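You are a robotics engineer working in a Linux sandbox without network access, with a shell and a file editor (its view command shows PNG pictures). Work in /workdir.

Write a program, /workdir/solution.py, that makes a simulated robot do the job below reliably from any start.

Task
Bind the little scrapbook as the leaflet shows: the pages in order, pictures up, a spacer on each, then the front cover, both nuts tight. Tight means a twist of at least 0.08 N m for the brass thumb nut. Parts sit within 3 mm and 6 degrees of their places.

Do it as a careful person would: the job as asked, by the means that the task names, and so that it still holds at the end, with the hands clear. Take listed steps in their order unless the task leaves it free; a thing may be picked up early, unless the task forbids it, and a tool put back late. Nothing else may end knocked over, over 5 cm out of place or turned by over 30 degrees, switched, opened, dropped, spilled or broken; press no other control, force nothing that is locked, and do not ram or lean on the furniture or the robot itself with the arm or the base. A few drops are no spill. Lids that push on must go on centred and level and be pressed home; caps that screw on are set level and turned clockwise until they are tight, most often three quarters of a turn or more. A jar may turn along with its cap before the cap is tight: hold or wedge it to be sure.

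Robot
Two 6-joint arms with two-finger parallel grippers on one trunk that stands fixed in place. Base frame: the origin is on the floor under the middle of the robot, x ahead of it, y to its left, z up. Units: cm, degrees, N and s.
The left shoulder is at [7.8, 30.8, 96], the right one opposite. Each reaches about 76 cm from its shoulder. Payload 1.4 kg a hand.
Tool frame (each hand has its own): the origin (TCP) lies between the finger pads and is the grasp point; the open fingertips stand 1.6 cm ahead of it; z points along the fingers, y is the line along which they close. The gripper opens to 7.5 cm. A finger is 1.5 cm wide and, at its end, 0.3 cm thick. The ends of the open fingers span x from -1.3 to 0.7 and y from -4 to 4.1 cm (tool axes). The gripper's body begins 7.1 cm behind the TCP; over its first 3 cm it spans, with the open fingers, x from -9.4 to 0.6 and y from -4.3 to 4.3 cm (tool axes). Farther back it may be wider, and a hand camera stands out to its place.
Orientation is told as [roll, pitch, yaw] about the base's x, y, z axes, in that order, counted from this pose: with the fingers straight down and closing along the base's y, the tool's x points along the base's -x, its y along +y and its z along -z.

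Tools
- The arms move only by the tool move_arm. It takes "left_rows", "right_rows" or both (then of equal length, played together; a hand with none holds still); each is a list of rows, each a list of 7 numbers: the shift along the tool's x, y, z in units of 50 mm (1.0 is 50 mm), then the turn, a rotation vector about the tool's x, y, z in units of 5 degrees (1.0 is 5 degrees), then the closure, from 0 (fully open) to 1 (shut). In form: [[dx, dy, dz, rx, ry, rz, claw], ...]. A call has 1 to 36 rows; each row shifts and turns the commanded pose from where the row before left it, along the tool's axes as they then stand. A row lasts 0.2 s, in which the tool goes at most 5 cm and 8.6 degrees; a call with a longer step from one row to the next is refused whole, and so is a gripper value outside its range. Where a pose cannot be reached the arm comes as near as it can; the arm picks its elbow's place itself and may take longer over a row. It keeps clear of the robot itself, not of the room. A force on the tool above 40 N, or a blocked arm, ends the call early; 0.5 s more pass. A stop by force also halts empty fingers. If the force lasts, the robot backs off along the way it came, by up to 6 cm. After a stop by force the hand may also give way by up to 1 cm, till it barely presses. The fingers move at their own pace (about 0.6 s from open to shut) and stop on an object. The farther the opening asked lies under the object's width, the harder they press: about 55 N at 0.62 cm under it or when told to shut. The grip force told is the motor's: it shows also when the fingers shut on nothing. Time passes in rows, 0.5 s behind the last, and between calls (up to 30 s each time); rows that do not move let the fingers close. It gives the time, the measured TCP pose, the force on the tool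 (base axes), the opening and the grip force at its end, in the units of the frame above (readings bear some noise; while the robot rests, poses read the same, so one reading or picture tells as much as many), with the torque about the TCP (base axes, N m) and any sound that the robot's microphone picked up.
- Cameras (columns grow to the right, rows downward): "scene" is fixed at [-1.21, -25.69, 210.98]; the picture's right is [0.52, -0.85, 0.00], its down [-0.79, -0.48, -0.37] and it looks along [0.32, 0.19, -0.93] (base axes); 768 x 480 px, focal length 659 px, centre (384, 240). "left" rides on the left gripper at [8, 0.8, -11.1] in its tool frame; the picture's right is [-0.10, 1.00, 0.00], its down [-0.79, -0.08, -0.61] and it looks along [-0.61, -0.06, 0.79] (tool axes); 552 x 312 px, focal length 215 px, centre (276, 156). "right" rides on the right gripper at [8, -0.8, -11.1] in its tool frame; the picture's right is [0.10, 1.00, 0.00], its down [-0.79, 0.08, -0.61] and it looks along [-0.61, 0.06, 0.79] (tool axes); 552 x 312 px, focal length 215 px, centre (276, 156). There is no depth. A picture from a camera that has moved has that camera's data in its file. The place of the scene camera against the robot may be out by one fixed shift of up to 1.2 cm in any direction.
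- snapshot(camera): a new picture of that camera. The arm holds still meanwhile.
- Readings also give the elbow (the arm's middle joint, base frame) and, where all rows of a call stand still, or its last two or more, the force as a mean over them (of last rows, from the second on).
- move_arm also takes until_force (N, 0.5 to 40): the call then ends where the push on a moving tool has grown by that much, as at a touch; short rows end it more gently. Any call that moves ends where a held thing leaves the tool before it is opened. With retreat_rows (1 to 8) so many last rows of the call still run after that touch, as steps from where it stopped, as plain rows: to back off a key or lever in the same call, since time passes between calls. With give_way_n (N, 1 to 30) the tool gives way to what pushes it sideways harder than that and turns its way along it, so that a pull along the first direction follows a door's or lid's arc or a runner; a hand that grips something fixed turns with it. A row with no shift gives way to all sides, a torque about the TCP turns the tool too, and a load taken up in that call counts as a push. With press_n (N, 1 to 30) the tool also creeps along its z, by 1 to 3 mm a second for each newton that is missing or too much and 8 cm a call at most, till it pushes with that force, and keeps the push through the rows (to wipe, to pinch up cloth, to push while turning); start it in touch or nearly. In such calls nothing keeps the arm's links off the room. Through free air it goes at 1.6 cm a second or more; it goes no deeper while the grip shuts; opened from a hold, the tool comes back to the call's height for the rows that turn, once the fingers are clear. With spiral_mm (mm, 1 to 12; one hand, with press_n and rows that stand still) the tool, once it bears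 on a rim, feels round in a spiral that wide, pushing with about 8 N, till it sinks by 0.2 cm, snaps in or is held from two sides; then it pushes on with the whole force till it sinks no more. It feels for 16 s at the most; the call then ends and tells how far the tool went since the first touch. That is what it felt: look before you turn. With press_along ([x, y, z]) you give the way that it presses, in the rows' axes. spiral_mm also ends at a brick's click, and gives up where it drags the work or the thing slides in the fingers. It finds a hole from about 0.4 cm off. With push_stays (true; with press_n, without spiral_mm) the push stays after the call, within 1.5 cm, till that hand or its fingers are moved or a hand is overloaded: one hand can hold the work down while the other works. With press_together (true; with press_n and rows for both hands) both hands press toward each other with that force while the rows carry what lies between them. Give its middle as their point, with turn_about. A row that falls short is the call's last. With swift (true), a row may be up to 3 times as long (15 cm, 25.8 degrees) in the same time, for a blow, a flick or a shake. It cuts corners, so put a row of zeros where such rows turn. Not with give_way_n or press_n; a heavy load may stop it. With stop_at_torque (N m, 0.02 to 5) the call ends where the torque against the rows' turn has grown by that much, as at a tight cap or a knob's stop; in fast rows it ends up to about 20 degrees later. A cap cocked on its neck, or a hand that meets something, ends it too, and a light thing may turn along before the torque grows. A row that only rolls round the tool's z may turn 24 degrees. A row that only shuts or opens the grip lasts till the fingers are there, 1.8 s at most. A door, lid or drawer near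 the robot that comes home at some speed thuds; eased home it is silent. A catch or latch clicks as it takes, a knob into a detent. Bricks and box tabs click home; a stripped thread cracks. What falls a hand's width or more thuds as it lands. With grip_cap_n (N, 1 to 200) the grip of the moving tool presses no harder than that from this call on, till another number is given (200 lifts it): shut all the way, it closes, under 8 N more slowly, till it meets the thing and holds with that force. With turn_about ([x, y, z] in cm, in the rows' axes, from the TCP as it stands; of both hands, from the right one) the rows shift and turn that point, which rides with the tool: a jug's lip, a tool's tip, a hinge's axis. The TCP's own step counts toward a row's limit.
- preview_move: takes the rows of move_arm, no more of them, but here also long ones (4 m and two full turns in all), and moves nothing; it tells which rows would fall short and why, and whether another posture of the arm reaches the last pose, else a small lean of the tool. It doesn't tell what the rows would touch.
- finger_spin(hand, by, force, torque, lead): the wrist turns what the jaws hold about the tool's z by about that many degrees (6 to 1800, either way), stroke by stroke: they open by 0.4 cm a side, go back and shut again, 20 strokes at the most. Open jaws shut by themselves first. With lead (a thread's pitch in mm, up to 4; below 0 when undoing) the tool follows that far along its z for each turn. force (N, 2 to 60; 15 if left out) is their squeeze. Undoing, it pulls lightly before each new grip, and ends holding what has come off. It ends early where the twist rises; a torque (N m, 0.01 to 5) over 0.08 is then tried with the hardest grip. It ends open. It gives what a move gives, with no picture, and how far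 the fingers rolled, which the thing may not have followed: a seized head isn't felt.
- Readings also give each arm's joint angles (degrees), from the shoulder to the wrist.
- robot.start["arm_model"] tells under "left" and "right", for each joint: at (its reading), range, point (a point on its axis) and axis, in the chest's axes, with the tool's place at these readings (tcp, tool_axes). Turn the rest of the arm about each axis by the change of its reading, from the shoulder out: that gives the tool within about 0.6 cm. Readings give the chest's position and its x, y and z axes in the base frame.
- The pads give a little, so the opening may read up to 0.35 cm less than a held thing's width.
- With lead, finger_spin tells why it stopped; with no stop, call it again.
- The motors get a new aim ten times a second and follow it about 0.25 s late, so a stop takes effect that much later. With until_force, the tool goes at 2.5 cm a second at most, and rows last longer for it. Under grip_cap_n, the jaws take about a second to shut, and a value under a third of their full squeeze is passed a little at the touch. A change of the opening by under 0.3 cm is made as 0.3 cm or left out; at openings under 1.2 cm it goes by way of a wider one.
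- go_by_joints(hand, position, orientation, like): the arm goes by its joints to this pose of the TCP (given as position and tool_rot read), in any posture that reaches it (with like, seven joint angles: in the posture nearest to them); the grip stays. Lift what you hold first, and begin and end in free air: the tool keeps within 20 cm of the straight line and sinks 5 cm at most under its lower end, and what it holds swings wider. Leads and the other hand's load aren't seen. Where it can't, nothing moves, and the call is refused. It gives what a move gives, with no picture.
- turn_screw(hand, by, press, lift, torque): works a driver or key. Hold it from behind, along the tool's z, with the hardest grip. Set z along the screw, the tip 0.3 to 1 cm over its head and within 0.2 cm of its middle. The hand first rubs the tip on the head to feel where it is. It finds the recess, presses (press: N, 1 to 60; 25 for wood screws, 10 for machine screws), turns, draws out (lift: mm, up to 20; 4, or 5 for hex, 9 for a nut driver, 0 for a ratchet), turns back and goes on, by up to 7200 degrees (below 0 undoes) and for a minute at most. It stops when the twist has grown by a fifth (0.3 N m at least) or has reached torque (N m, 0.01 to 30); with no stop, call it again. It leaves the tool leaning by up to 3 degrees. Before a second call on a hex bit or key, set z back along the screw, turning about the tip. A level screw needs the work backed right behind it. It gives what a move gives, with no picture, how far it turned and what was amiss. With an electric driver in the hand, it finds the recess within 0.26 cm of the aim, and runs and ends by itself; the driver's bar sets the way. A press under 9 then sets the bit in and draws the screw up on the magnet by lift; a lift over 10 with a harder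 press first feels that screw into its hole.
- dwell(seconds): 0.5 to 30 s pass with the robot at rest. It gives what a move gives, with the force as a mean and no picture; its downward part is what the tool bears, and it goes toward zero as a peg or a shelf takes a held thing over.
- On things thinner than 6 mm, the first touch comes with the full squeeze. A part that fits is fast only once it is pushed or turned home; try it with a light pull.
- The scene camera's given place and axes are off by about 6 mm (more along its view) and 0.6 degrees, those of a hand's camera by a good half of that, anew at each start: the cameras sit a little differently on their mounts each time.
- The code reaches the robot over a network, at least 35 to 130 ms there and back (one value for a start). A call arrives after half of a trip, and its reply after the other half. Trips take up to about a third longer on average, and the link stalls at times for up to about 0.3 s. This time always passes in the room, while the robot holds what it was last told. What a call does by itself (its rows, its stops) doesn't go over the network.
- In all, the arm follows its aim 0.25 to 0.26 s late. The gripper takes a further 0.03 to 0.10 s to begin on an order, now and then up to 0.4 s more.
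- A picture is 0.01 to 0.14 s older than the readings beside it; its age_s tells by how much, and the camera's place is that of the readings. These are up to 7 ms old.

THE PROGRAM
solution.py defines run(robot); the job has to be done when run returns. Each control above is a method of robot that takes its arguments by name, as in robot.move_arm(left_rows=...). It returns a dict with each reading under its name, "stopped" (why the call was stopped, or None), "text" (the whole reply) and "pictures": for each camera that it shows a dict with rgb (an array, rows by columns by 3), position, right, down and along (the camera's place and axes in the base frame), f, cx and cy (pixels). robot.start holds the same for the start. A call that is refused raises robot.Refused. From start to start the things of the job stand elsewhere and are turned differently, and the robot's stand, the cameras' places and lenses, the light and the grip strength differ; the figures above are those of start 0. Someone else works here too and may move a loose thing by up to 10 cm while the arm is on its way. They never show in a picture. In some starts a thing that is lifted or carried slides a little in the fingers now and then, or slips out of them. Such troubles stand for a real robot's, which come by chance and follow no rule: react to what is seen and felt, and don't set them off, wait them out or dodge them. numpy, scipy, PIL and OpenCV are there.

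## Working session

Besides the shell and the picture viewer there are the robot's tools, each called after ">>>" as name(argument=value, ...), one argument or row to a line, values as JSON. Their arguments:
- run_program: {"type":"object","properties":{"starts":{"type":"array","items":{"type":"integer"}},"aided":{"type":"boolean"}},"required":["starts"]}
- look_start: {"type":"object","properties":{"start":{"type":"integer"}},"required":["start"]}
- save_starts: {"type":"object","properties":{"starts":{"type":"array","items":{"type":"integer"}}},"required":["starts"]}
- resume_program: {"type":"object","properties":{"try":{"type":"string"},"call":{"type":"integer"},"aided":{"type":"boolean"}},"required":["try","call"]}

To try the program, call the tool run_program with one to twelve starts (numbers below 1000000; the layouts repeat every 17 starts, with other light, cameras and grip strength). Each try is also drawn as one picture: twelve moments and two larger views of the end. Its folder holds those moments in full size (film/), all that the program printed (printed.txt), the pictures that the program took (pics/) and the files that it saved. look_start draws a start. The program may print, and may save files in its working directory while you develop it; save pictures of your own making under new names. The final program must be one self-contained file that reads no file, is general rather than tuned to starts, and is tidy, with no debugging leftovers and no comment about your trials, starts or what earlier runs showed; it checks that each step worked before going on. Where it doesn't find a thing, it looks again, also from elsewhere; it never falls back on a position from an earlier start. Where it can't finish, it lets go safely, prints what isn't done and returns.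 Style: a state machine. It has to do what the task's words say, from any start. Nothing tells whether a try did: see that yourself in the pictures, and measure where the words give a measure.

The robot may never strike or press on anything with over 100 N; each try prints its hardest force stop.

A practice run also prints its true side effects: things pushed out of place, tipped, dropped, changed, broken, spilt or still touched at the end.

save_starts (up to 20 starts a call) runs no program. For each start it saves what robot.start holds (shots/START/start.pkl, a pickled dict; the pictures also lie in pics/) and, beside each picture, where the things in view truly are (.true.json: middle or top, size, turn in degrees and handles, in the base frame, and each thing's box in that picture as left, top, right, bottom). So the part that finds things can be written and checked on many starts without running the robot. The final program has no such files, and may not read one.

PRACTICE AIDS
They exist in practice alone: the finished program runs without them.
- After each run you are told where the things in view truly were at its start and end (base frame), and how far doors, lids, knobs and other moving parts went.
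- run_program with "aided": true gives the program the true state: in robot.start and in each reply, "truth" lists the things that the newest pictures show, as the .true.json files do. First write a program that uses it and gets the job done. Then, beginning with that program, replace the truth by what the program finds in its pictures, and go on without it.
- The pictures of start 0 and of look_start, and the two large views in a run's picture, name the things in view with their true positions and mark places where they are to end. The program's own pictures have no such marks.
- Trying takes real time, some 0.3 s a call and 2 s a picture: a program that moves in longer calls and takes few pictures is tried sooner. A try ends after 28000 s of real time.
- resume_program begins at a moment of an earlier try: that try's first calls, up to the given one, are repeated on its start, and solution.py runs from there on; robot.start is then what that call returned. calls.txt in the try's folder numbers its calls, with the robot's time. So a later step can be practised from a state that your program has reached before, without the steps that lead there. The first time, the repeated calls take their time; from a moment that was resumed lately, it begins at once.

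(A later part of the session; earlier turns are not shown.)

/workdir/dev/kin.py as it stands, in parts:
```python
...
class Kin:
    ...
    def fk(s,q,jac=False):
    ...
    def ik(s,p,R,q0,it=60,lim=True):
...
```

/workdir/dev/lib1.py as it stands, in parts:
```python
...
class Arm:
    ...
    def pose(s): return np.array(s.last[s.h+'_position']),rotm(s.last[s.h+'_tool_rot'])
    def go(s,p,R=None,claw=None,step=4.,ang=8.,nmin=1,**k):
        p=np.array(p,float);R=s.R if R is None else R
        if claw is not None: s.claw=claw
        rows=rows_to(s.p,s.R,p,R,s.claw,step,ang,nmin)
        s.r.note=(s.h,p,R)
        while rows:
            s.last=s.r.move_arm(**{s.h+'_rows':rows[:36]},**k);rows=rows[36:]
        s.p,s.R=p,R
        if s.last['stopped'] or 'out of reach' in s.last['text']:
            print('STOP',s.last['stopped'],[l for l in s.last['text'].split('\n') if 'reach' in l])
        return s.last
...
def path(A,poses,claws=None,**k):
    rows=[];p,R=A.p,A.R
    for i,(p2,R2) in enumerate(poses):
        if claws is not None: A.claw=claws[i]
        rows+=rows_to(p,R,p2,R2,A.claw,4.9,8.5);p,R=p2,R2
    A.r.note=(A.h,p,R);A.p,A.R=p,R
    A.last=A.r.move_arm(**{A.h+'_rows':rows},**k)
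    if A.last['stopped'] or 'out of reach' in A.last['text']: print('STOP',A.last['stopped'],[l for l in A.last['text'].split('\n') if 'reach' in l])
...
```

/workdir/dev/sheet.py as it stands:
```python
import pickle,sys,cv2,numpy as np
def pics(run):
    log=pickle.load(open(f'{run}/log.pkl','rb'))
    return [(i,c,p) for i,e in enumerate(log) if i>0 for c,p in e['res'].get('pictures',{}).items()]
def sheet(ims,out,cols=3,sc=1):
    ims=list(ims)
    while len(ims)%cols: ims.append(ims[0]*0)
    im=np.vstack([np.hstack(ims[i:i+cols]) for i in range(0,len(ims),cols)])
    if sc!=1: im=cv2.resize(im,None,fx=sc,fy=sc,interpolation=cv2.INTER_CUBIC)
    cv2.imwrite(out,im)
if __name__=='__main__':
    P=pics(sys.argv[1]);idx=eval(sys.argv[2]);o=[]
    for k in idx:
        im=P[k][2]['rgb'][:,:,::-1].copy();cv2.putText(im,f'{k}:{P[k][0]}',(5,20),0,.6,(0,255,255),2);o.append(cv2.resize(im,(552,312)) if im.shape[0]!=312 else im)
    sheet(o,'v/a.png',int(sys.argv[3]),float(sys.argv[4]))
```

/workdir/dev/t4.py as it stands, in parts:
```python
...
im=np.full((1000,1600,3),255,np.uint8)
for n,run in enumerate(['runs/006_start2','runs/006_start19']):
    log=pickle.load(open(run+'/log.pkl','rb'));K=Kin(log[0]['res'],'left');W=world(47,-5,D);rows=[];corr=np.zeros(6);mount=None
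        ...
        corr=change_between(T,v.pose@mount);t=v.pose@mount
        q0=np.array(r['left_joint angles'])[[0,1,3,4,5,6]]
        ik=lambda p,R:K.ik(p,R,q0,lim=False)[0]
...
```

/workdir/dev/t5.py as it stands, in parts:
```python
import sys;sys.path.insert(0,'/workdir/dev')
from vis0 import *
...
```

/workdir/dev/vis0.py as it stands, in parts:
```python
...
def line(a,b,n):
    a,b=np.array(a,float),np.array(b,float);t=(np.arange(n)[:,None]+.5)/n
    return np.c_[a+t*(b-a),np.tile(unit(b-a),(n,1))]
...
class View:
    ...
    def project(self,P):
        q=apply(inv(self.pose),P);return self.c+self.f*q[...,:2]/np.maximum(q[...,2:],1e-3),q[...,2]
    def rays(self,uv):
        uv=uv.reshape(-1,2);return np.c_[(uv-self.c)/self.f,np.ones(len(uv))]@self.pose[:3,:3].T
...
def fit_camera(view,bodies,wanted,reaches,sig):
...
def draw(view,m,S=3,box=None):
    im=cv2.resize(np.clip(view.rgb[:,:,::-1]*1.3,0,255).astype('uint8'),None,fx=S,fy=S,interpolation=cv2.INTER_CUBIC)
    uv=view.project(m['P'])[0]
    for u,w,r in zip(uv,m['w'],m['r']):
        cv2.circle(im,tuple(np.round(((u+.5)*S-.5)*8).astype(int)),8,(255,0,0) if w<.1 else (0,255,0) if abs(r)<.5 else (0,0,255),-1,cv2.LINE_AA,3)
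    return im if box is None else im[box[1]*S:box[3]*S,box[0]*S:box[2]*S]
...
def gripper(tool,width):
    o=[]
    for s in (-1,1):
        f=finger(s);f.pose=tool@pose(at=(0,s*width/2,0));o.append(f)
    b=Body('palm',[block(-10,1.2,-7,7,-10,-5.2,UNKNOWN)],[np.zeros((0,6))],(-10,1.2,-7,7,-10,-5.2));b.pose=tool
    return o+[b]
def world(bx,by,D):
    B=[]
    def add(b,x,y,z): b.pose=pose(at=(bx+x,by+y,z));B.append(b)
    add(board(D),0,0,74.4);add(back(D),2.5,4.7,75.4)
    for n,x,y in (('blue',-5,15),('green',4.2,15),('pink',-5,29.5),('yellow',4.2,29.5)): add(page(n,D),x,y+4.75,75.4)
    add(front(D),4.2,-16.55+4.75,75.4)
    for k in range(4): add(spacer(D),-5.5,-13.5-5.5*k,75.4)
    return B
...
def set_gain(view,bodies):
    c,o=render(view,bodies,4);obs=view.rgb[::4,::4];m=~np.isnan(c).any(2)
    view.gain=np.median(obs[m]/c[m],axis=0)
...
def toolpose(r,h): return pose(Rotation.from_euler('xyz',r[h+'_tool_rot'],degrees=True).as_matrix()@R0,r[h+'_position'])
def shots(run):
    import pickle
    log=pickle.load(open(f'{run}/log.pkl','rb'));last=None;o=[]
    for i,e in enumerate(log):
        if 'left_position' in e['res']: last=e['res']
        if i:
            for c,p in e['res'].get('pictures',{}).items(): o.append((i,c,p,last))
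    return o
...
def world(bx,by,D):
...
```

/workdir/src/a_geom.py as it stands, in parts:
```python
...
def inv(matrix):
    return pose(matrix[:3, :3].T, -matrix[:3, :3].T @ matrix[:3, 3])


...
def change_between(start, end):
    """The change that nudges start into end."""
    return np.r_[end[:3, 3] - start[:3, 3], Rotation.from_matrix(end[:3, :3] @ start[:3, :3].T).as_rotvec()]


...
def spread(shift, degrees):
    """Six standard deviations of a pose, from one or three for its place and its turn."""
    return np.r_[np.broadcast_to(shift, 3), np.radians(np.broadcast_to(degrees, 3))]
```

```bash
cd /workdir
cat > dev/t6.py <<'EOF'
import sys;sys.path.insert(0,'/workdir/dev')
from vis0 import *
from kin import Kin
import pickle
np.set_printoptions(precision=2,suppress=True,linewidth=170)
log=pickle.load(open('runs/007_start2/log.pkl','rb'));print(log[0]['res']['right_position'],log[0]['res']['right_tool_rot'])
k=0
for i,e in enumerate(log):
    if e['name']=='move_arm' and e['note'][0]=='right':
        k+=1
        if k in (1,2,3,4,20,36): d=change_between(pose(e['note'][2],e['note'][1]),toolpose(e['res'],'right'));print(i,d[:3],np.degrees(d[3:]),e['res']['right_contact_force'])
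for run in ('runs/006_start2','runs/006_start19'):
    log=pickle.load(open(run+'/log.pkl','rb'));K=Kin(log[0]['res'],'left');E=[];T=[]
    for e in log[3:]:
        if e['name']!='move_arm':continue
        r=e['res'];q0=np.array(r['left_joint angles'])[[0,1,3,4,5,6]];qc=K.ik(*e['note'][1:],q0,lim=False)[0]
        J=K.fk(q0,True)[2].copy();J[:3]/=100
        T.append(J.T@np.r_[r['left_contact_force'],r['left_wrist_torque']]);E.append(np.radians(qc-q0))
    E,T=np.array(E),np.array(T)
    print([np.polyfit(E[:,j],T[:,j],1).round(2).tolist()+[round(np.corrcoef(E[:,j],T[:,j])[0,1],2)] for j in range(6)],T.std(0))
EOF
python3 dev/t6.py | sed 's/np.float64//g'
```

```text
[26.35, -46.34, 99.25] [-0.8, 0.7, -0.2]
73 [ 0.02 -0.13  0.2 ] [-0.09 -0.16 -0.69] [-1.4, 0.0, 0.5]
74 [0.06 0.01 0.7 ] [ 1.13 -0.79  0.47] [-3.9, -3.1, 0.1]
75 [0.27 0.01 1.34] [ 1.13 -0.98  0.1 ] [-0.8, -0.8, 0.3]
77 [0.32 0.14 1.28] [ 1.13 -0.98  0.3 ] [0.4, 0.6, 0.5]
109 [0.14 0.08 0.74] [ 0.72 -0.34  0.24] [1.5, 1.6, -0.4]
141 [ 0.1  -0.    0.85] [ 1.12 -0.52  0.37] [-0.4, 0.5, 1.0]
[[8.65, -0.02, (0.17)], [10.26, 0.1, (0.35)], [-56.07, -0.26, (-0.61)], [49.54, -0.11, (0.56)], [-2.47, 0.0, (-0.26)], [8.3, 0.01, (0.64)]] [0.23 0.48 0.79 0.64 0.08 0.09]
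[[-1.91, 0.03, (-0.03)], [10.0, 0.17, (0.4)], [-43.22, 0.05, (-0.56)], [39.23, 0.1, (0.52)], [-0.78, -0.01, (-0.07)], [4.16, 0.01, (0.46)]] [0.27 0.41 0.67 0.54 0.08 0.07]
```

```bash
cd /workdir; cat > dev/t7.py <<'EOF'
import sys;sys.path.insert(0,'/workdir/dev')
from vis0 import *
from sheet import sheet
np.set_printoptions(precision=2,suppress=True,linewidth=170)
W=world(47,-5,D);o=[]
S=shots('runs/007_start2')
for k in (0,34):
    i,c,p,r=S[k];v=View(p);T=toolpose(r,c);mount=inv(v.told)@T;B=lambda: W+gripper(v.pose@mount,7.5);set_gain(v,B())
    for rs in ([14,12,10,8],[4,2,2]): m=fit_camera(v,B(),W,rs,spread(1.5,4))
    print(change_between(T,v.pose@mount),(m['w']>.1).mean());o.append(draw(v,m,2,(90,0,480,220)))
sheet(o,'v/a.png',2)
EOF
python3 dev/t7.py
```

```text
[-0.08 -0.48  0.48  0.01 -0.05  0.04] 0.9725776965265083
[-0.19  2.55 -1.34 -0.04  0.08  0.03] 0.3764478764478765
```

View /workdir/v/a.png

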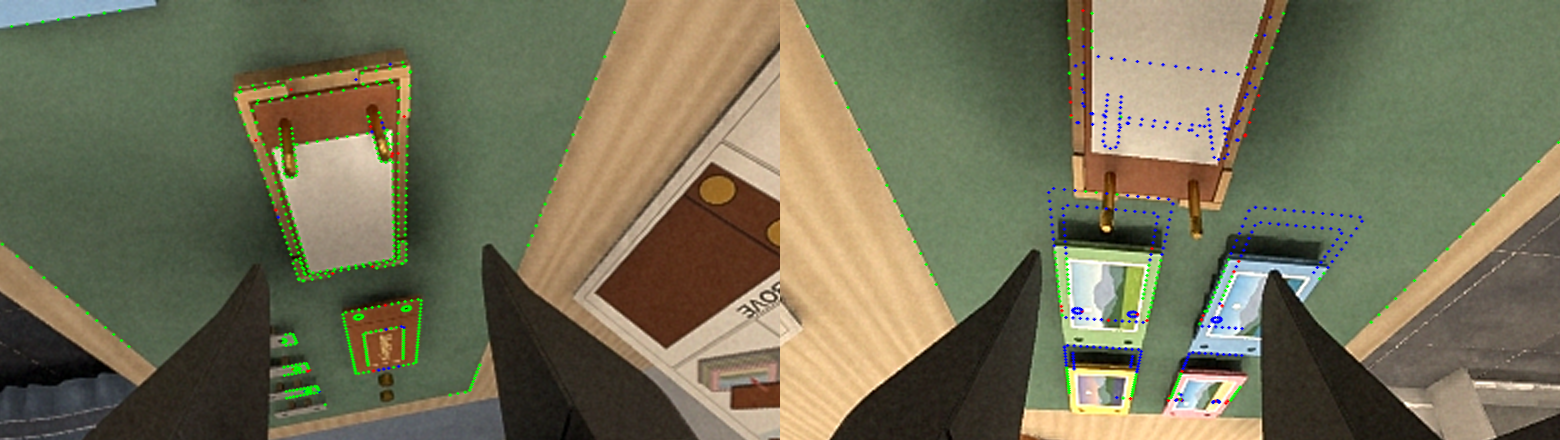

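```bash
cd /workdir
cat > dev/t8.py <<'EOF'
import sys;sys.path.insert(0,'/workdir/dev')
from vis0 import *
import pickle,glob
im=np.full((900,1600,3),255,np.uint8);S=100
A=[];Bq=[];M={'left':[],'right':[]}
for f in glob.glob('shots/*/start.pkl'):
    s=pickle.load(open(f,'rb'))
    for h in ('left','right'):
        v=View(s['pictures'][h]);v.pose=inv(toolpose(s,h))@v.told;M[h].append(np.r_[v.pose[:3,3],Rotation.from_matrix(v.pose[:3,:3]).as_rotvec()])
        g=cv2.GaussianBlur(v.rgb.mean(2),(0,0),.6)
        for sg in (-1,1):
            u0=v.project(np.array([.5,sg*3.85,1.6]))[0]
            patch=g[int(u0[1])-12:int(u0[1])+45,int(u0[0])-30:int(u0[0])+30]
            lo=np.percentile(patch,15);hi=np.percentile(patch,70)
            if np.percentile(patch[:8],3)<lo+.7*(hi-lo) or hi<1.7*lo: continue
            big=cv2.resize(patch,None,fx=4,fy=4,interpolation=cv2.INTER_CUBIC)
            c=max(cv2.findContours((big<(lo+hi)/2).astype('uint8'),0,1)[0],key=len)[:,0].astype(float)
            c=c[(c>1).all(1)&(c<np.array(big.shape[::-1])-2).all(1)]
            uv=(c+.5)/4-.5+[int(u0[0])-30,int(u0[1])-12];tip=uv[uv[:,1].argmin()]
            if abs(tip-u0).max()>10: continue
            R=v.rays(uv);e=v.eye
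            P=e+R*((sg*3.75-e[1])/R[:,1])[:,None];Q=e+R*((.7-e[0])/R[:,0])[:,None]
            d=(uv-tip)@np.array([sg,-.25]);inner=d<0
            A.append((h,sg,uv-tip,tip-u0,inner,v,u0))
print(len(A))
for h in M: print(h,np.mean(M[h],0).round(4),np.std(M[h],0).round(4))
for h in ('left','right'):
  for sg in (-1,1):
    a=[x for x in A if x[0]==h and x[1]==sg];off=np.array([x[3] for x in a]);print(h,sg,len(a),off.mean(0).round(1),off.std(0).round(1))
off={h:np.mean([x[3]*[1,1] for x in A if x[0]==h],0) for h in M}
for h,sg,duv,o,inner,v,u0 in A:
    o=np.mean([x[3]*[x[1]*sg,1] for x in A],0)
    uv=duv+u0+o;R=v.rays(uv);e=v.eye
    P=e+R*((sg*3.75-e[1])/R[:,1])[:,None];Q=e+R*((.7-e[0])/R[:,0])[:,None]
    col={('left',-1):(255,0,0),('left',1):(0,0,255),('right',-1):(0,160,0),('right',1):(0,0,0)}[h,sg]
    for p in P[inner]: cv2.circle(im,(int(700+p[0]*S),int(650+p[2]*S)),0,col)
    for q in Q[~inner]: cv2.circle(im,(int(1100+(sg*q[1]-3.75)*S),int(650+q[2]*S)),0,col)
for k in range(-7,6):
    cv2.line(im,(700+k*S,0),(700+k*S,900),(200,200,200) if k else (0,0,0));cv2.line(im,(0,650+k*S),(1600,650+k*S),(200,200,200) if k else (0,0,0))
for k in range(0,5): cv2.line(im,(1100+k*S,0),(1100+k*S,900),(200,200,200) if k else (0,0,0))
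cv2.imwrite('v/a.png',im[200:,:1400])
EOF
python3 dev/t8.py
```

```text
43
left [  8.0431   0.7884 -10.9853  -0.4966  -0.547    1.6015] [0.0434 0.0237 0.0498 0.0011 0.0014 0.001 ]
right [  8.0094  -0.795  -11.0899  -0.5336  -0.4835   1.4153] [0.0694 0.057  0.0736 0.0012 0.0012 0.0009]
left -1 11 [-0.  -1.7] [3.5 2.1]
left 1 13 [ 0.4 -1.7] [4.1 2.1]
right -1 3 [-0.4 -2.7] [1.  0.5]
right 1 16 [0.3 0.5] [3.3 2.5]
```

View /workdir/v/a.png

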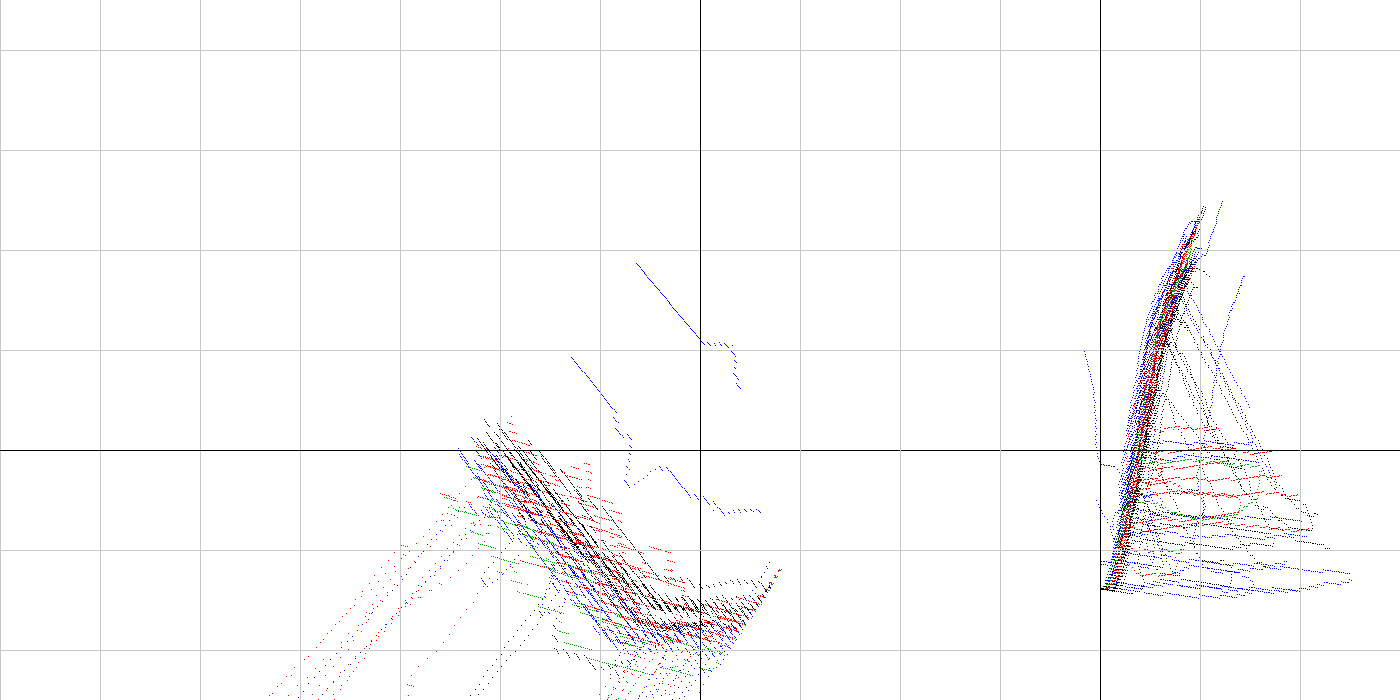

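```bash
cd /workdir; ls; cat src/a_geom.py; ls dev runs
```

```text
dev
pics
runs
shots
solution.py
src
start0
v
import cv2
import numpy as np
from scipy.ndimage import gaussian_filter1d
from scipy.spatial.transform import Rotation

# ---------------------------------------------------------------- geometry

X, Y, Z = np.eye(3)
FINGERS_DOWN = np.diag([-1.0, 1.0, -1.0])


def turn(axis, degrees):
    return Rotation.from_rotvec(np.radians(degrees) * np.asarray(axis, float)).as_matrix()


def pose(rot=np.eye(3), at=(0, 0, 0)):
    matrix = np.eye(4)
    matrix[:3, :3], matrix[:3, 3] = rot, at
    return matrix


def inv(matrix):
    return pose(matrix[:3, :3].T, -matrix[:3, :3].T @ matrix[:3, 3])


def apply(matrix, points):
    return np.asarray(points, float) @ matrix[:3, :3].T + matrix[:3, 3]


def nudge(matrix, change):
    """The pose shifted by change[:3] and turned by change[3:] (radians) about its origin."""
    return pose(Rotation.from_rotvec(change[3:]).as_matrix() @ matrix[:3, :3], matrix[:3, 3] + change[:3])


def change_between(start, end):
    """The change that nudges start into end."""
    return np.r_[end[:3, 3] - start[:3, 3], Rotation.from_matrix(end[:3, :3] @ start[:3, :3].T).as_rotvec()]


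def about(point, rot):
    """The motion that turns space about a point."""
    return pose(rot, point - rot @ point)


def heading(matrix):
    return np.degrees(np.arctan2(matrix[1, 0], matrix[0, 0]))


def tilt(matrix):
    return np.degrees(np.arccos(np.clip(matrix[2, 2], -1, 1)))


def unit(vectors):
    return vectors / np.maximum(np.linalg.norm(vectors, axis=-1, keepdims=True), 1e-9)


def spread(shift, degrees):
    """Six standard deviations of a pose, from one or three for its place and its turn."""
    return np.r_[np.broadcast_to(shift, 3), np.radians(np.broadcast_to(degrees, 3))]
dev:
kin.py
lib0.py
lib1.py
poses005.pkl
reach.py
sheet.py
t1.py
t2.py
t3.py
t4.py
t5.py
t6.py
t7.py
t8.py
vis0.py

runs:
002_start4
004_start2
005_start12
006_start19
006_start2
007_start19
007_start2
```

```bash
cd /workdir; cat dev/vis0.py
```

```text
exec(open('/workdir/src/a_geom.py').read())
UNKNOWN=(np.nan,)*3
class Solid:
    def __init__(self, normals, offsets, colour, holes=(), prints=(), shade=0.6):
        self.normals, self.offsets = np.array(normals, float), np.array(offsets, float)
        self.colour, self.holes, self.prints, self.shade = np.array(colour, float), holes, prints, shade
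    def span(self, origin, rays):
        rate = rays @ self.normals.T
        rate[rate == 0] = 1e-12
        reach = (self.offsets - self.normals @ origin) / rate
        entries = np.where(rate < 0, reach, -np.inf)
        return entries.max(1), np.where(rate > 0, reach, np.inf).min(1), entries.argmax(1)
    def cast(self, origin, rays):
        near, far, face = self.span(origin, rays)
        hit = (near < far) & (near > 0)
        top = np.abs(self.normals[face, 2]) > 0.5
        entry, leave = origin + near[:, None] * rays, origin + far[:, None] * rays
        colour = np.tile(self.colour, (len(rays), 1))
        for (x0, x1, y0, y1), ink in self.prints:
            colour[top & (entry[:, 0] > x0) & (entry[:, 0] < x1) & (entry[:, 1] > y0) & (entry[:, 1] < y1)] = ink
        for x, y, radius in self.holes:
            inside = top & (np.hypot(entry[:, 0] - x, entry[:, 1] - y) < radius)
            hit &= ~(inside & (np.hypot(leave[:, 0] - x, leave[:, 1] - y) < radius))
            top &= ~inside
        colour[~top] *= self.shade
        return np.where(hit, near, np.inf), colour
def block(x0,x1,y0,y1,z0,z1,colour,**more):
    return Solid(np.r_[np.eye(3),-np.eye(3)],[x1,y1,z1,-x0,-y0,-z0],colour,**more)
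def rod(x,y,radius,z0,z1,colour,**more):
    a=np.linspace(0,2*np.pi,16,endpoint=False);n=np.c_[np.cos(a),np.sin(a),0*a]
    return Solid(np.r_[n,[Z,-Z]],np.r_[n@[x,y,0]+radius,z1,-z0],colour,**more)
def line(a,b,n):
    a,b=np.array(a,float),np.array(b,float);t=(np.arange(n)[:,None]+.5)/n
    return np.c_[a+t*(b-a),np.tile(unit(b-a),(n,1))]
def outline(x0,x1,y0,y1,z,nx,ny):
    return np.r_[line((x0,y0,z),(x1,y0,z),nx),line((x1,y0,z),(x1,y1,z),ny),line((x1,y1,z),(x0,y1,z),nx),line((x0,y1,z),(x0,y0,z),ny)]
def ring(x,y,z,r,n):
    a=np.linspace(0,2*np.pi,n,endpoint=False)
    return np.c_[x+r*np.cos(a),y+r*np.sin(a),z+0*a,-np.sin(a),np.cos(a),0*a]
class Body:
    def __init__(self,name,solids,edges,bounds,rods=()):
        self.name,self.solids,self.fixed_edges,self.rods=name,solids,np.vstack(edges),rods
        self.bounds=block(*bounds,UNKNOWN);self.pose=np.eye(4)
    def edges(self,eye):
        eye=apply(inv(self.pose),eye);edges=[self.fixed_edges]
        for x,y,radius,z0,z1,n in self.rods:
            to=np.array([eye[0]-x,eye[1]-y,0]);d=np.linalg.norm(to);to/=d
            c=min(radius/d,1)
            for s in (-1,1):
                foot=np.array([x,y,0])+radius*(c*to+s*np.sqrt(1-c*c)*np.cross(Z,to))
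                edges.append(line(foot+z0*Z,foot+z1*Z,n))
        e=np.vstack(edges)
        return apply(self.pose,e[:,:3]),e[:,3:]@self.pose[:3,:3].T
def cast(bodies,eye,rays):
    depth=np.full(len(rays),np.inf);colour=np.full((len(rays),3),np.nan);owner=np.full(len(rays),-1)
    for k,b in enumerate(bodies):
        o,r=apply(inv(b.pose),eye),rays@b.pose[:3,:3]
        near,far,_=b.bounds.span(o,r);idx=np.flatnonzero((near<far)&(far>0))
        if len(idx)==0: continue
        for s in b.solids:
            d,c=s.cast(o,r[idx]);m=d<depth[idx];j=idx[m]
            depth[j],colour[j],owner[j]=d[m],c[m],k
    return depth,colour,owner
class View:
    def __init__(self,p):
        self.rgb=p['rgb'].astype(np.float32);self.f=p['f'];self.c=np.array([p['cx'],p['cy']])-.5
        self.told=pose(Rotation.from_matrix(np.c_[p['right'],p['down'],p['along']]).as_matrix(),p['position']);self.pose=self.told.copy()
        self.gain=np.ones(3);self.size=np.array(self.rgb.shape[1::-1])
    @property
    def eye(self): return self.pose[:3,3]
    def project(self,P):
        q=apply(inv(self.pose),P);return self.c+self.f*q[...,:2]/np.maximum(q[...,2:],1e-3),q[...,2]
    def rays(self,uv):
        uv=uv.reshape(-1,2);return np.c_[(uv-self.c)/self.f,np.ones(len(uv))]@self.pose[:3,:3].T
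    def sample(self,uv):
        uv=uv.astype(np.float32);return cv2.remap(self.rgb,uv[...,0],uv[...,1],cv2.INTER_CUBIC,borderMode=cv2.BORDER_REPLICATE)
OFF=np.arange(-3.75,4,.5)
def measure(view,bodies,wanted,reach):
    P,T,who,num=[],[],[],[]
    for b in wanted:
        p,t=b.edges(view.eye);P.append(p);T.append(t);who.append(np.full(len(p),bodies.index(b)));num.append(np.arange(len(p)))
    P,T,who,num=map(np.concatenate,(P,T,who,num))
    uv,z=view.project(P);tan=view.project(P+.01*T)[0]-uv
    ok=(z>2)&(uv>4).all(1)&(uv<view.size-5).all(1)
    ok[ok]=cast(bodies,view.eye,view.rays(uv[ok]))[0]>z[ok]-.12
    P,uv,tan,who,num=P[ok],uv[ok],unit(tan[ok]),who[ok],num[ok];n=len(P)
    if n==0: return None
    nor=tan@[[0,1],[-1,0]]
    _,col,own=cast(bodies,view.eye,view.rays(uv[:,None]+OFF[:,None]*nor[:,None]))
    col=col.reshape(n,-1,3)*view.gain;own=own.reshape(n,-1)
    step=np.diff(col,axis=1);mine=own==who[:,None]
    void=np.isnan(step).any(2)|(~mine[:,1:]&~mine[:,:-1]&(np.abs(step).sum(2)>0))
    step[void]=0
    w=np.clip(1-3*gaussian_filter1d(void*1.,1.5,axis=1,mode='constant')*1.6,0,1)*np.exp(-.5*((OFF[1:]-.25)/2.6)**2)
    tm=gaussian_filter1d(step,1.6,axis=1,mode='constant')
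    k=int(2*reach);off=np.arange(-3.75-k/2,4+k/2,.5)
    pts=uv[:,None]+off[:,None]*nor[:,None]
    obs=sum(view.sample(pts+s*tan[:,None]) for s in (-.8,0,.8))/3
    obs=gaussian_filter1d(np.diff(obs,axis=1),.8,axis=1)
    win=np.lib.stride_tricks.sliding_window_view(obs,15,axis=1)
    dot=np.einsum('nsck,nkc,nk->ns',win,tm,w);eo=np.einsum('nsck,nk->ns',win*win,w);et=np.einsum('nkc,nk->n',tm*tm,w)
    ncc=dot/np.sqrt((eo+.05*et[:,None]+1e-6)*(et[:,None]+1e-6))
    sh=np.arange(-k,k+1)/2
    best=np.clip((ncc-.15*(sh/reach)**2).argmax(1),1,2*k-1);i=np.arange(n)
    a,b,c=ncc[i,best-1],ncc[i,best],ncc[i,best+1]
    shift=sh[best]+.5*np.clip(.5*(a-c)/np.minimum(a-2*b+c,-1e-6),-1,1)
    contrast=np.linalg.norm(step[:,7],axis=1)
    usable=(contrast>12*view.gain.mean())&(w[:,7]>.5)
    strength=np.clip(np.sqrt(eo[i,best])/12,0,1)
    wt=np.clip((b-.6)/.25,0,1)*strength
    u=usable
    return dict(P=P[u],nor=nor[u],target=(uv+shift[:,None]*nor)[u],w=wt[u],who=who[u],num=num[u],ncc=b[u],shift=shift[u])
def jac(view,P,nor,origin):
    q=apply(inv(view.pose),P)
    g=view.f/q[:,2:]*np.c_[nor,-(nor*q[:,:2]).sum(1)/q[:,2]]@view.pose[:3,:3].T
    return np.c_[g,np.cross(P-origin,g)]
def fit_camera(view,bodies,wanted,reaches,sig):
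    prior=view.pose.copy()
    for reach in reaches:
        m=measure(view,bodies,wanted,reach)
        for it in range(6):
            r=((m['target']-view.project(m['P'])[0])*m['nor']).sum(1)
            s=max(.4,reach*.5*.6**it);w=m['w']/(1+(r/s)**2)**2/.5**2
            J=-jac(view,m['P'],m['nor'],view.eye)
            H=J.T@(J*w[:,None])+np.diag(sig**-2.);g=J.T@(w*r)+change_between(view.pose,prior)/sig**2
            view.pose=nudge(view.pose,np.linalg.solve(H,g))
    m['r']=r;m['H']=H
    return m
def render(view,bodies,s=1):
    W,H=view.size;uv=np.stack(np.meshgrid(np.arange(0,W,s),np.arange(0,H,s)),-1).astype(float)
    d,c,o=cast(bodies,view.eye,view.rays(uv));return c.reshape(*uv.shape[:2],3),o.reshape(uv.shape[:2])
def draw(view,m,S=3,box=None):
    im=cv2.resize(np.clip(view.rgb[:,:,::-1]*1.3,0,255).astype('uint8'),None,fx=S,fy=S,interpolation=cv2.INTER_CUBIC)
    uv=view.project(m['P'])[0]
    for u,w,r in zip(uv,m['w'],m['r']):
        cv2.circle(im,tuple(np.round(((u+.5)*S-.5)*8).astype(int)),8,(255,0,0) if w<.1 else (0,255,0) if abs(r)<.5 else (0,0,255),-1,cv2.LINE_AA,3)
    return im if box is None else im[box[1]*S:box[3]*S,box[0]*S:box[2]*S]
# ---- models
C=dict(board=(58,84,68),table=(125,106,84),blue=(78,112,150),yellow=(170,145,60),green=(105,140,98),pink=(175,115,130),spacer=(112,106,106),cover=(115,68,45),white=(165,165,163),wood=(135,105,68),brass=(85,62,18),gold=(190,160,90),finger=(42,40,42))
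D=dict(hx=1.8,hr=.315,pe=.85,pw=2.8,ps=-1.05,pt=.25,pb=.5,pl=-10.35,fx=2.25,f0=-9.4,f1=-2.1,fw=.2,sw=2.8,sl=.85,st=.25,
       ce=1.0,cw=2.9,cl=-10.5,ct=.4,gx=1.65,g0=-9.2,g1=-2.4,gw=.1,gl=-1.05,wx=2.6,w0=-10.3,w1=-1.3,kx=3.4,k1=1.5,k0=-11.0,kz=.3,ks=.45,kl=2.1,pr=.225,ph=3.5,nr=.8,nh=1.0,bw=15,bl=38,bt=.4)
def holes(D): return [(s*D['hx'],0,D['hr']) for s in (-1,1)]
def rims(D,z): return [ring(x,y,z,r,12) for x,y,r in holes(D)]
def page(name,D):
    c=C[name];w=D['pw'];fx,f0,f1,fw=D['fx'],D['f0'],D['f1'],D['fw']
    return Body(name,[block(-w,w,D['ps'],D['pe'],0,D['pt'],c,holes=holes(D)),block(-w,w,D['pl'],D['ps'],0,D['pb'],c,prints=[((-fx,fx,f0,f1),C['white']),((-fx+fw,fx-fw,f0+fw,f1-fw),UNKNOWN)])],
        [outline(-w,w,D['ps'],D['pe'],D['pt'],12,4),outline(-w,w,D['pl'],D['ps'],D['pb'],12,18),outline(-fx,fx,f0,f1,D['pb'],10,16),*rims(D,D['pt'])],(-3,3,-11,1,0,.6))
def spacer(D):
    w,l=D['sw'],D['sl']
    return Body('spacer',[block(-w,w,-l,l,0,D['st'],C['spacer'],holes=holes(D))],[outline(-w,w,-l,l,D['st'],16,5),*rims(D,D['st'])],(-3,3,-1,1,0,.4))
def front(D):
    w=D['cw'];gx,g0,g1,gw=D['gx'],D['g0'],D['g1'],D['gw'];t=D['ct']
    return Body('front',[block(-w,w,D['cl'],D['ce'],0,t,C['cover'],holes=holes(D),prints=[((-gx,gx,g0,g1),C['gold']),((-gx+gw,gx-gw,g0+gw,g1-gw),C['cover']),((-w,w,D['gl']-.03,D['gl']+.03),np.array(C['cover'])*.5)])],
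        [outline(-w,w,D['cl'],D['ce'],t,12,22),outline(-gx,gx,g0,g1,t,8,14),line((-w,D['gl']+.03,t),(w,D['gl']+.03,t),10),*rims(D,t)],(-3.1,3.1,-11,1.2,0,.5))
def back(D):
    w=D['cw'];t=D['bt'];kx,k0,k1,kz,ks,kl=[D[k] for k in 'kx k0 k1 kz ks kl'.split()]
    S=[block(-w,w,D['cl'],D['ce'],0,t,C['cover'],prints=[((-D['wx'],D['wx'],D['w0'],D['w1']),C['white'])]),block(-kx,kx,k0,k1,-1,0,np.array(C['wood'])*.85)]
    E=[outline(-w,w,D['cl'],D['ce'],t,12,22),outline(-D['wx'],D['wx'],D['w0'],D['w1'],t,12,18),outline(-kx,kx,k0,k1,0,14,24)]
    for sx in (-1,1):
        for y,sy in ((k1,-1),(k0,1)):
            for lx,ly in ((kl,ks),(ks,kl)):
                b=(*sorted((sx*kx,sx*(kx-lx))),*sorted((y,y+sy*ly)))
                S.append(block(*b,0,kz,C['wood']));E.append(outline(*b,kz,4 if lx>1 else 1,4 if ly>1 else 1))
        S.append(rod(sx*D['hx'],0,D['pr'],t,D['ph']-.05,C['brass'],shade=1));E.append(ring(sx*D['hx'],0,D['ph']-.05,D['pr'],8))
    return Body('back',S,E,(-3.6,3.6,-11.3,1.8,-1,3.7),rods=[(s*D['hx'],0,D['pr'],t+.2,D['ph']-.2,8) for s in (-1,1)])
def nut(D):
    r,h=D['nr'],D['nh']
    return Body('nut',[rod(0,0,r,0,h,C['brass'],shade=.9)],[ring(0,0,h,r,20),ring(0,0,0,r,20)],(-1,1,-1,1,0,1.2),rods=[(0,0,r,.1,h-.1,3)])
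def board(D):
    w,l=D['bw'],D['bl']
    return Body('board',[block(-w,w,-l,l,-.9,0,C['wood'],prints=[((-w,w,-l,l),C['board'])]),block(-200,200,-200,200,-2,-.9,C['table'])],[outline(-w,w,-l,l,0,30,76)],(-200,200,-200,200,-2,0))
def finger(side):
    n=unit(np.array([[0,-side,0],[0,side,.42],[1,0,0],[-1,0,.9],[0,0,1]],float))
    pts=np.array([[0,-side*.15,0],[0,side*.7,1.6],[1.,0,0],[-1.6,0,1.6],[0,0,1.9]])
    return Body('finger',[Solid(np.r_[n,[-Z]],np.r_[(n*pts).sum(1),12],UNKNOWN)],[np.zeros((0,6))],(-15,2,-8,8,-12,2))
def gripper(tool,width):
    o=[]
    for s in (-1,1):
        f=finger(s);f.pose=tool@pose(at=(0,s*width/2,0));o.append(f)
    b=Body('palm',[block(-10,1.2,-7,7,-10,-5.2,UNKNOWN)],[np.zeros((0,6))],(-10,1.2,-7,7,-10,-5.2));b.pose=tool
    return o+[b]
def world(bx,by,D):
    B=[]
    def add(b,x,y,z): b.pose=pose(at=(bx+x,by+y,z));B.append(b)
    add(board(D),0,0,74.4);add(back(D),2.5,4.7,75.4)
    for n,x,y in (('blue',-5,15),('green',4.2,15),('pink',-5,29.5),('yellow',4.2,29.5)): add(page(n,D),x,y+4.75,75.4)
    add(front(D),4.2,-16.55+4.75,75.4)
    for k in range(4): add(spacer(D),-5.5,-13.5-5.5*k,75.4)
    return B
def coarse(view,bodies,s=4,rolls=(-4,-2,0,2,4),R=10):
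    c,o=render(view,bodies,s);mask=~np.isnan(c).any(2)
    obs=cv2.resize(view.rgb,c.shape[1::-1],interpolation=cv2.INTER_AREA)
    def feat(a):
        l=np.log(a+5);return np.dstack([l[...,0]-l[...,1],l[...,2]-l[...,1],.4*l.mean(2)]).astype(np.float32)
    fo=feat(obs);fc=np.nan_to_num(feat(c));best=(9,)
    H,W=mask.shape
    for roll in rolls:
        M=cv2.getRotationMatrix2D((W/2,H/2),roll,1)
        for dx in range(-R,R+1):
            for dy in range(-R,R+1):
                A=M.copy();A[:,2]+=dx,dy
                f=cv2.warpAffine(fo,A,(W,H),flags=cv2.WARP_INVERSE_MAP|cv2.INTER_NEAREST,borderMode=cv2.BORDER_REPLICATE)
                d=(f-fc)[mask];d-=d.mean(0);e=np.minimum((d*d).sum(1),.08).mean()
                if e<best[0]: best=(e,roll,dx,dy)
    _,roll,dx,dy=best
    view.pose=view.pose@pose(Rotation.from_rotvec([dy*s/view.f*.85,-dx*s/view.f*.75,np.radians(roll)]).as_matrix())
    return best
def set_gain(view,bodies):
    c,o=render(view,bodies,4);obs=view.rgb[::4,::4];m=~np.isnan(c).any(2)
    view.gain=np.median(obs[m]/c[m],axis=0)
R0=FINGERS_DOWN
def toolpose(r,h): return pose(Rotation.from_euler('xyz',r[h+'_tool_rot'],degrees=True).as_matrix()@R0,r[h+'_position'])
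def shots(run):
    import pickle
    log=pickle.load(open(f'{run}/log.pkl','rb'));last=None;o=[]
    for i,e in enumerate(log):
        if 'left_position' in e['res']: last=e['res']
        if i:
            for c,p in e['res'].get('pictures',{}).items(): o.append((i,c,p,last))
    return o
D.update({'hx': 1.8, 'hr': 0.3, 'pe': 0.9, 'pw': 2.8, 'ps': -1.2, 'pt': 0.18, 'pb': 0.5, 'pl': -10.3, 'fx': 2.22, 'f0': -9.38, 'f1': -2.14, 'fw': 0.2, 'sw': 2.8, 'sl': 0.85, 'st': 0.3, 'ce': 1.0, 'cw': 2.9, 'cl': -10.5, 'ct': 0.4, 'gx': 1.645, 'g0': -9.14, 'g1': -2.65, 'gw': 0.1, 'gl': -1.11, 'wx': 2.627, 'w0': -10.238, 'w1': -1.09, 'kx': 3.4, 'k1': 1.5, 'k0': -11.0, 'kz': 0.3, 'ks': 0.435, 'kl': 2.14, 'pr': 0.24, 'ph': 3.42})
def world(bx,by,D):
    B=[]
    def add(b,x,y,z): b.pose=pose(at=(bx+x,by+y,z));B.append(b)
    add(board(D),0,0,74.4);add(back(D),2.5,4.7,75.4)
    for n,x,y in (('blue',-5,15),('green',4.2,15),('pink',-5,29.5),('yellow',4.2,29.5)): add(page(n,D),x,y+4.7,75.4)
    add(front(D),4.2,-16.55+4.75,75.4)
    for k in range(4): add(spacer(D),-5.5,-13.5-5.5*k,75.4)
    return B
```

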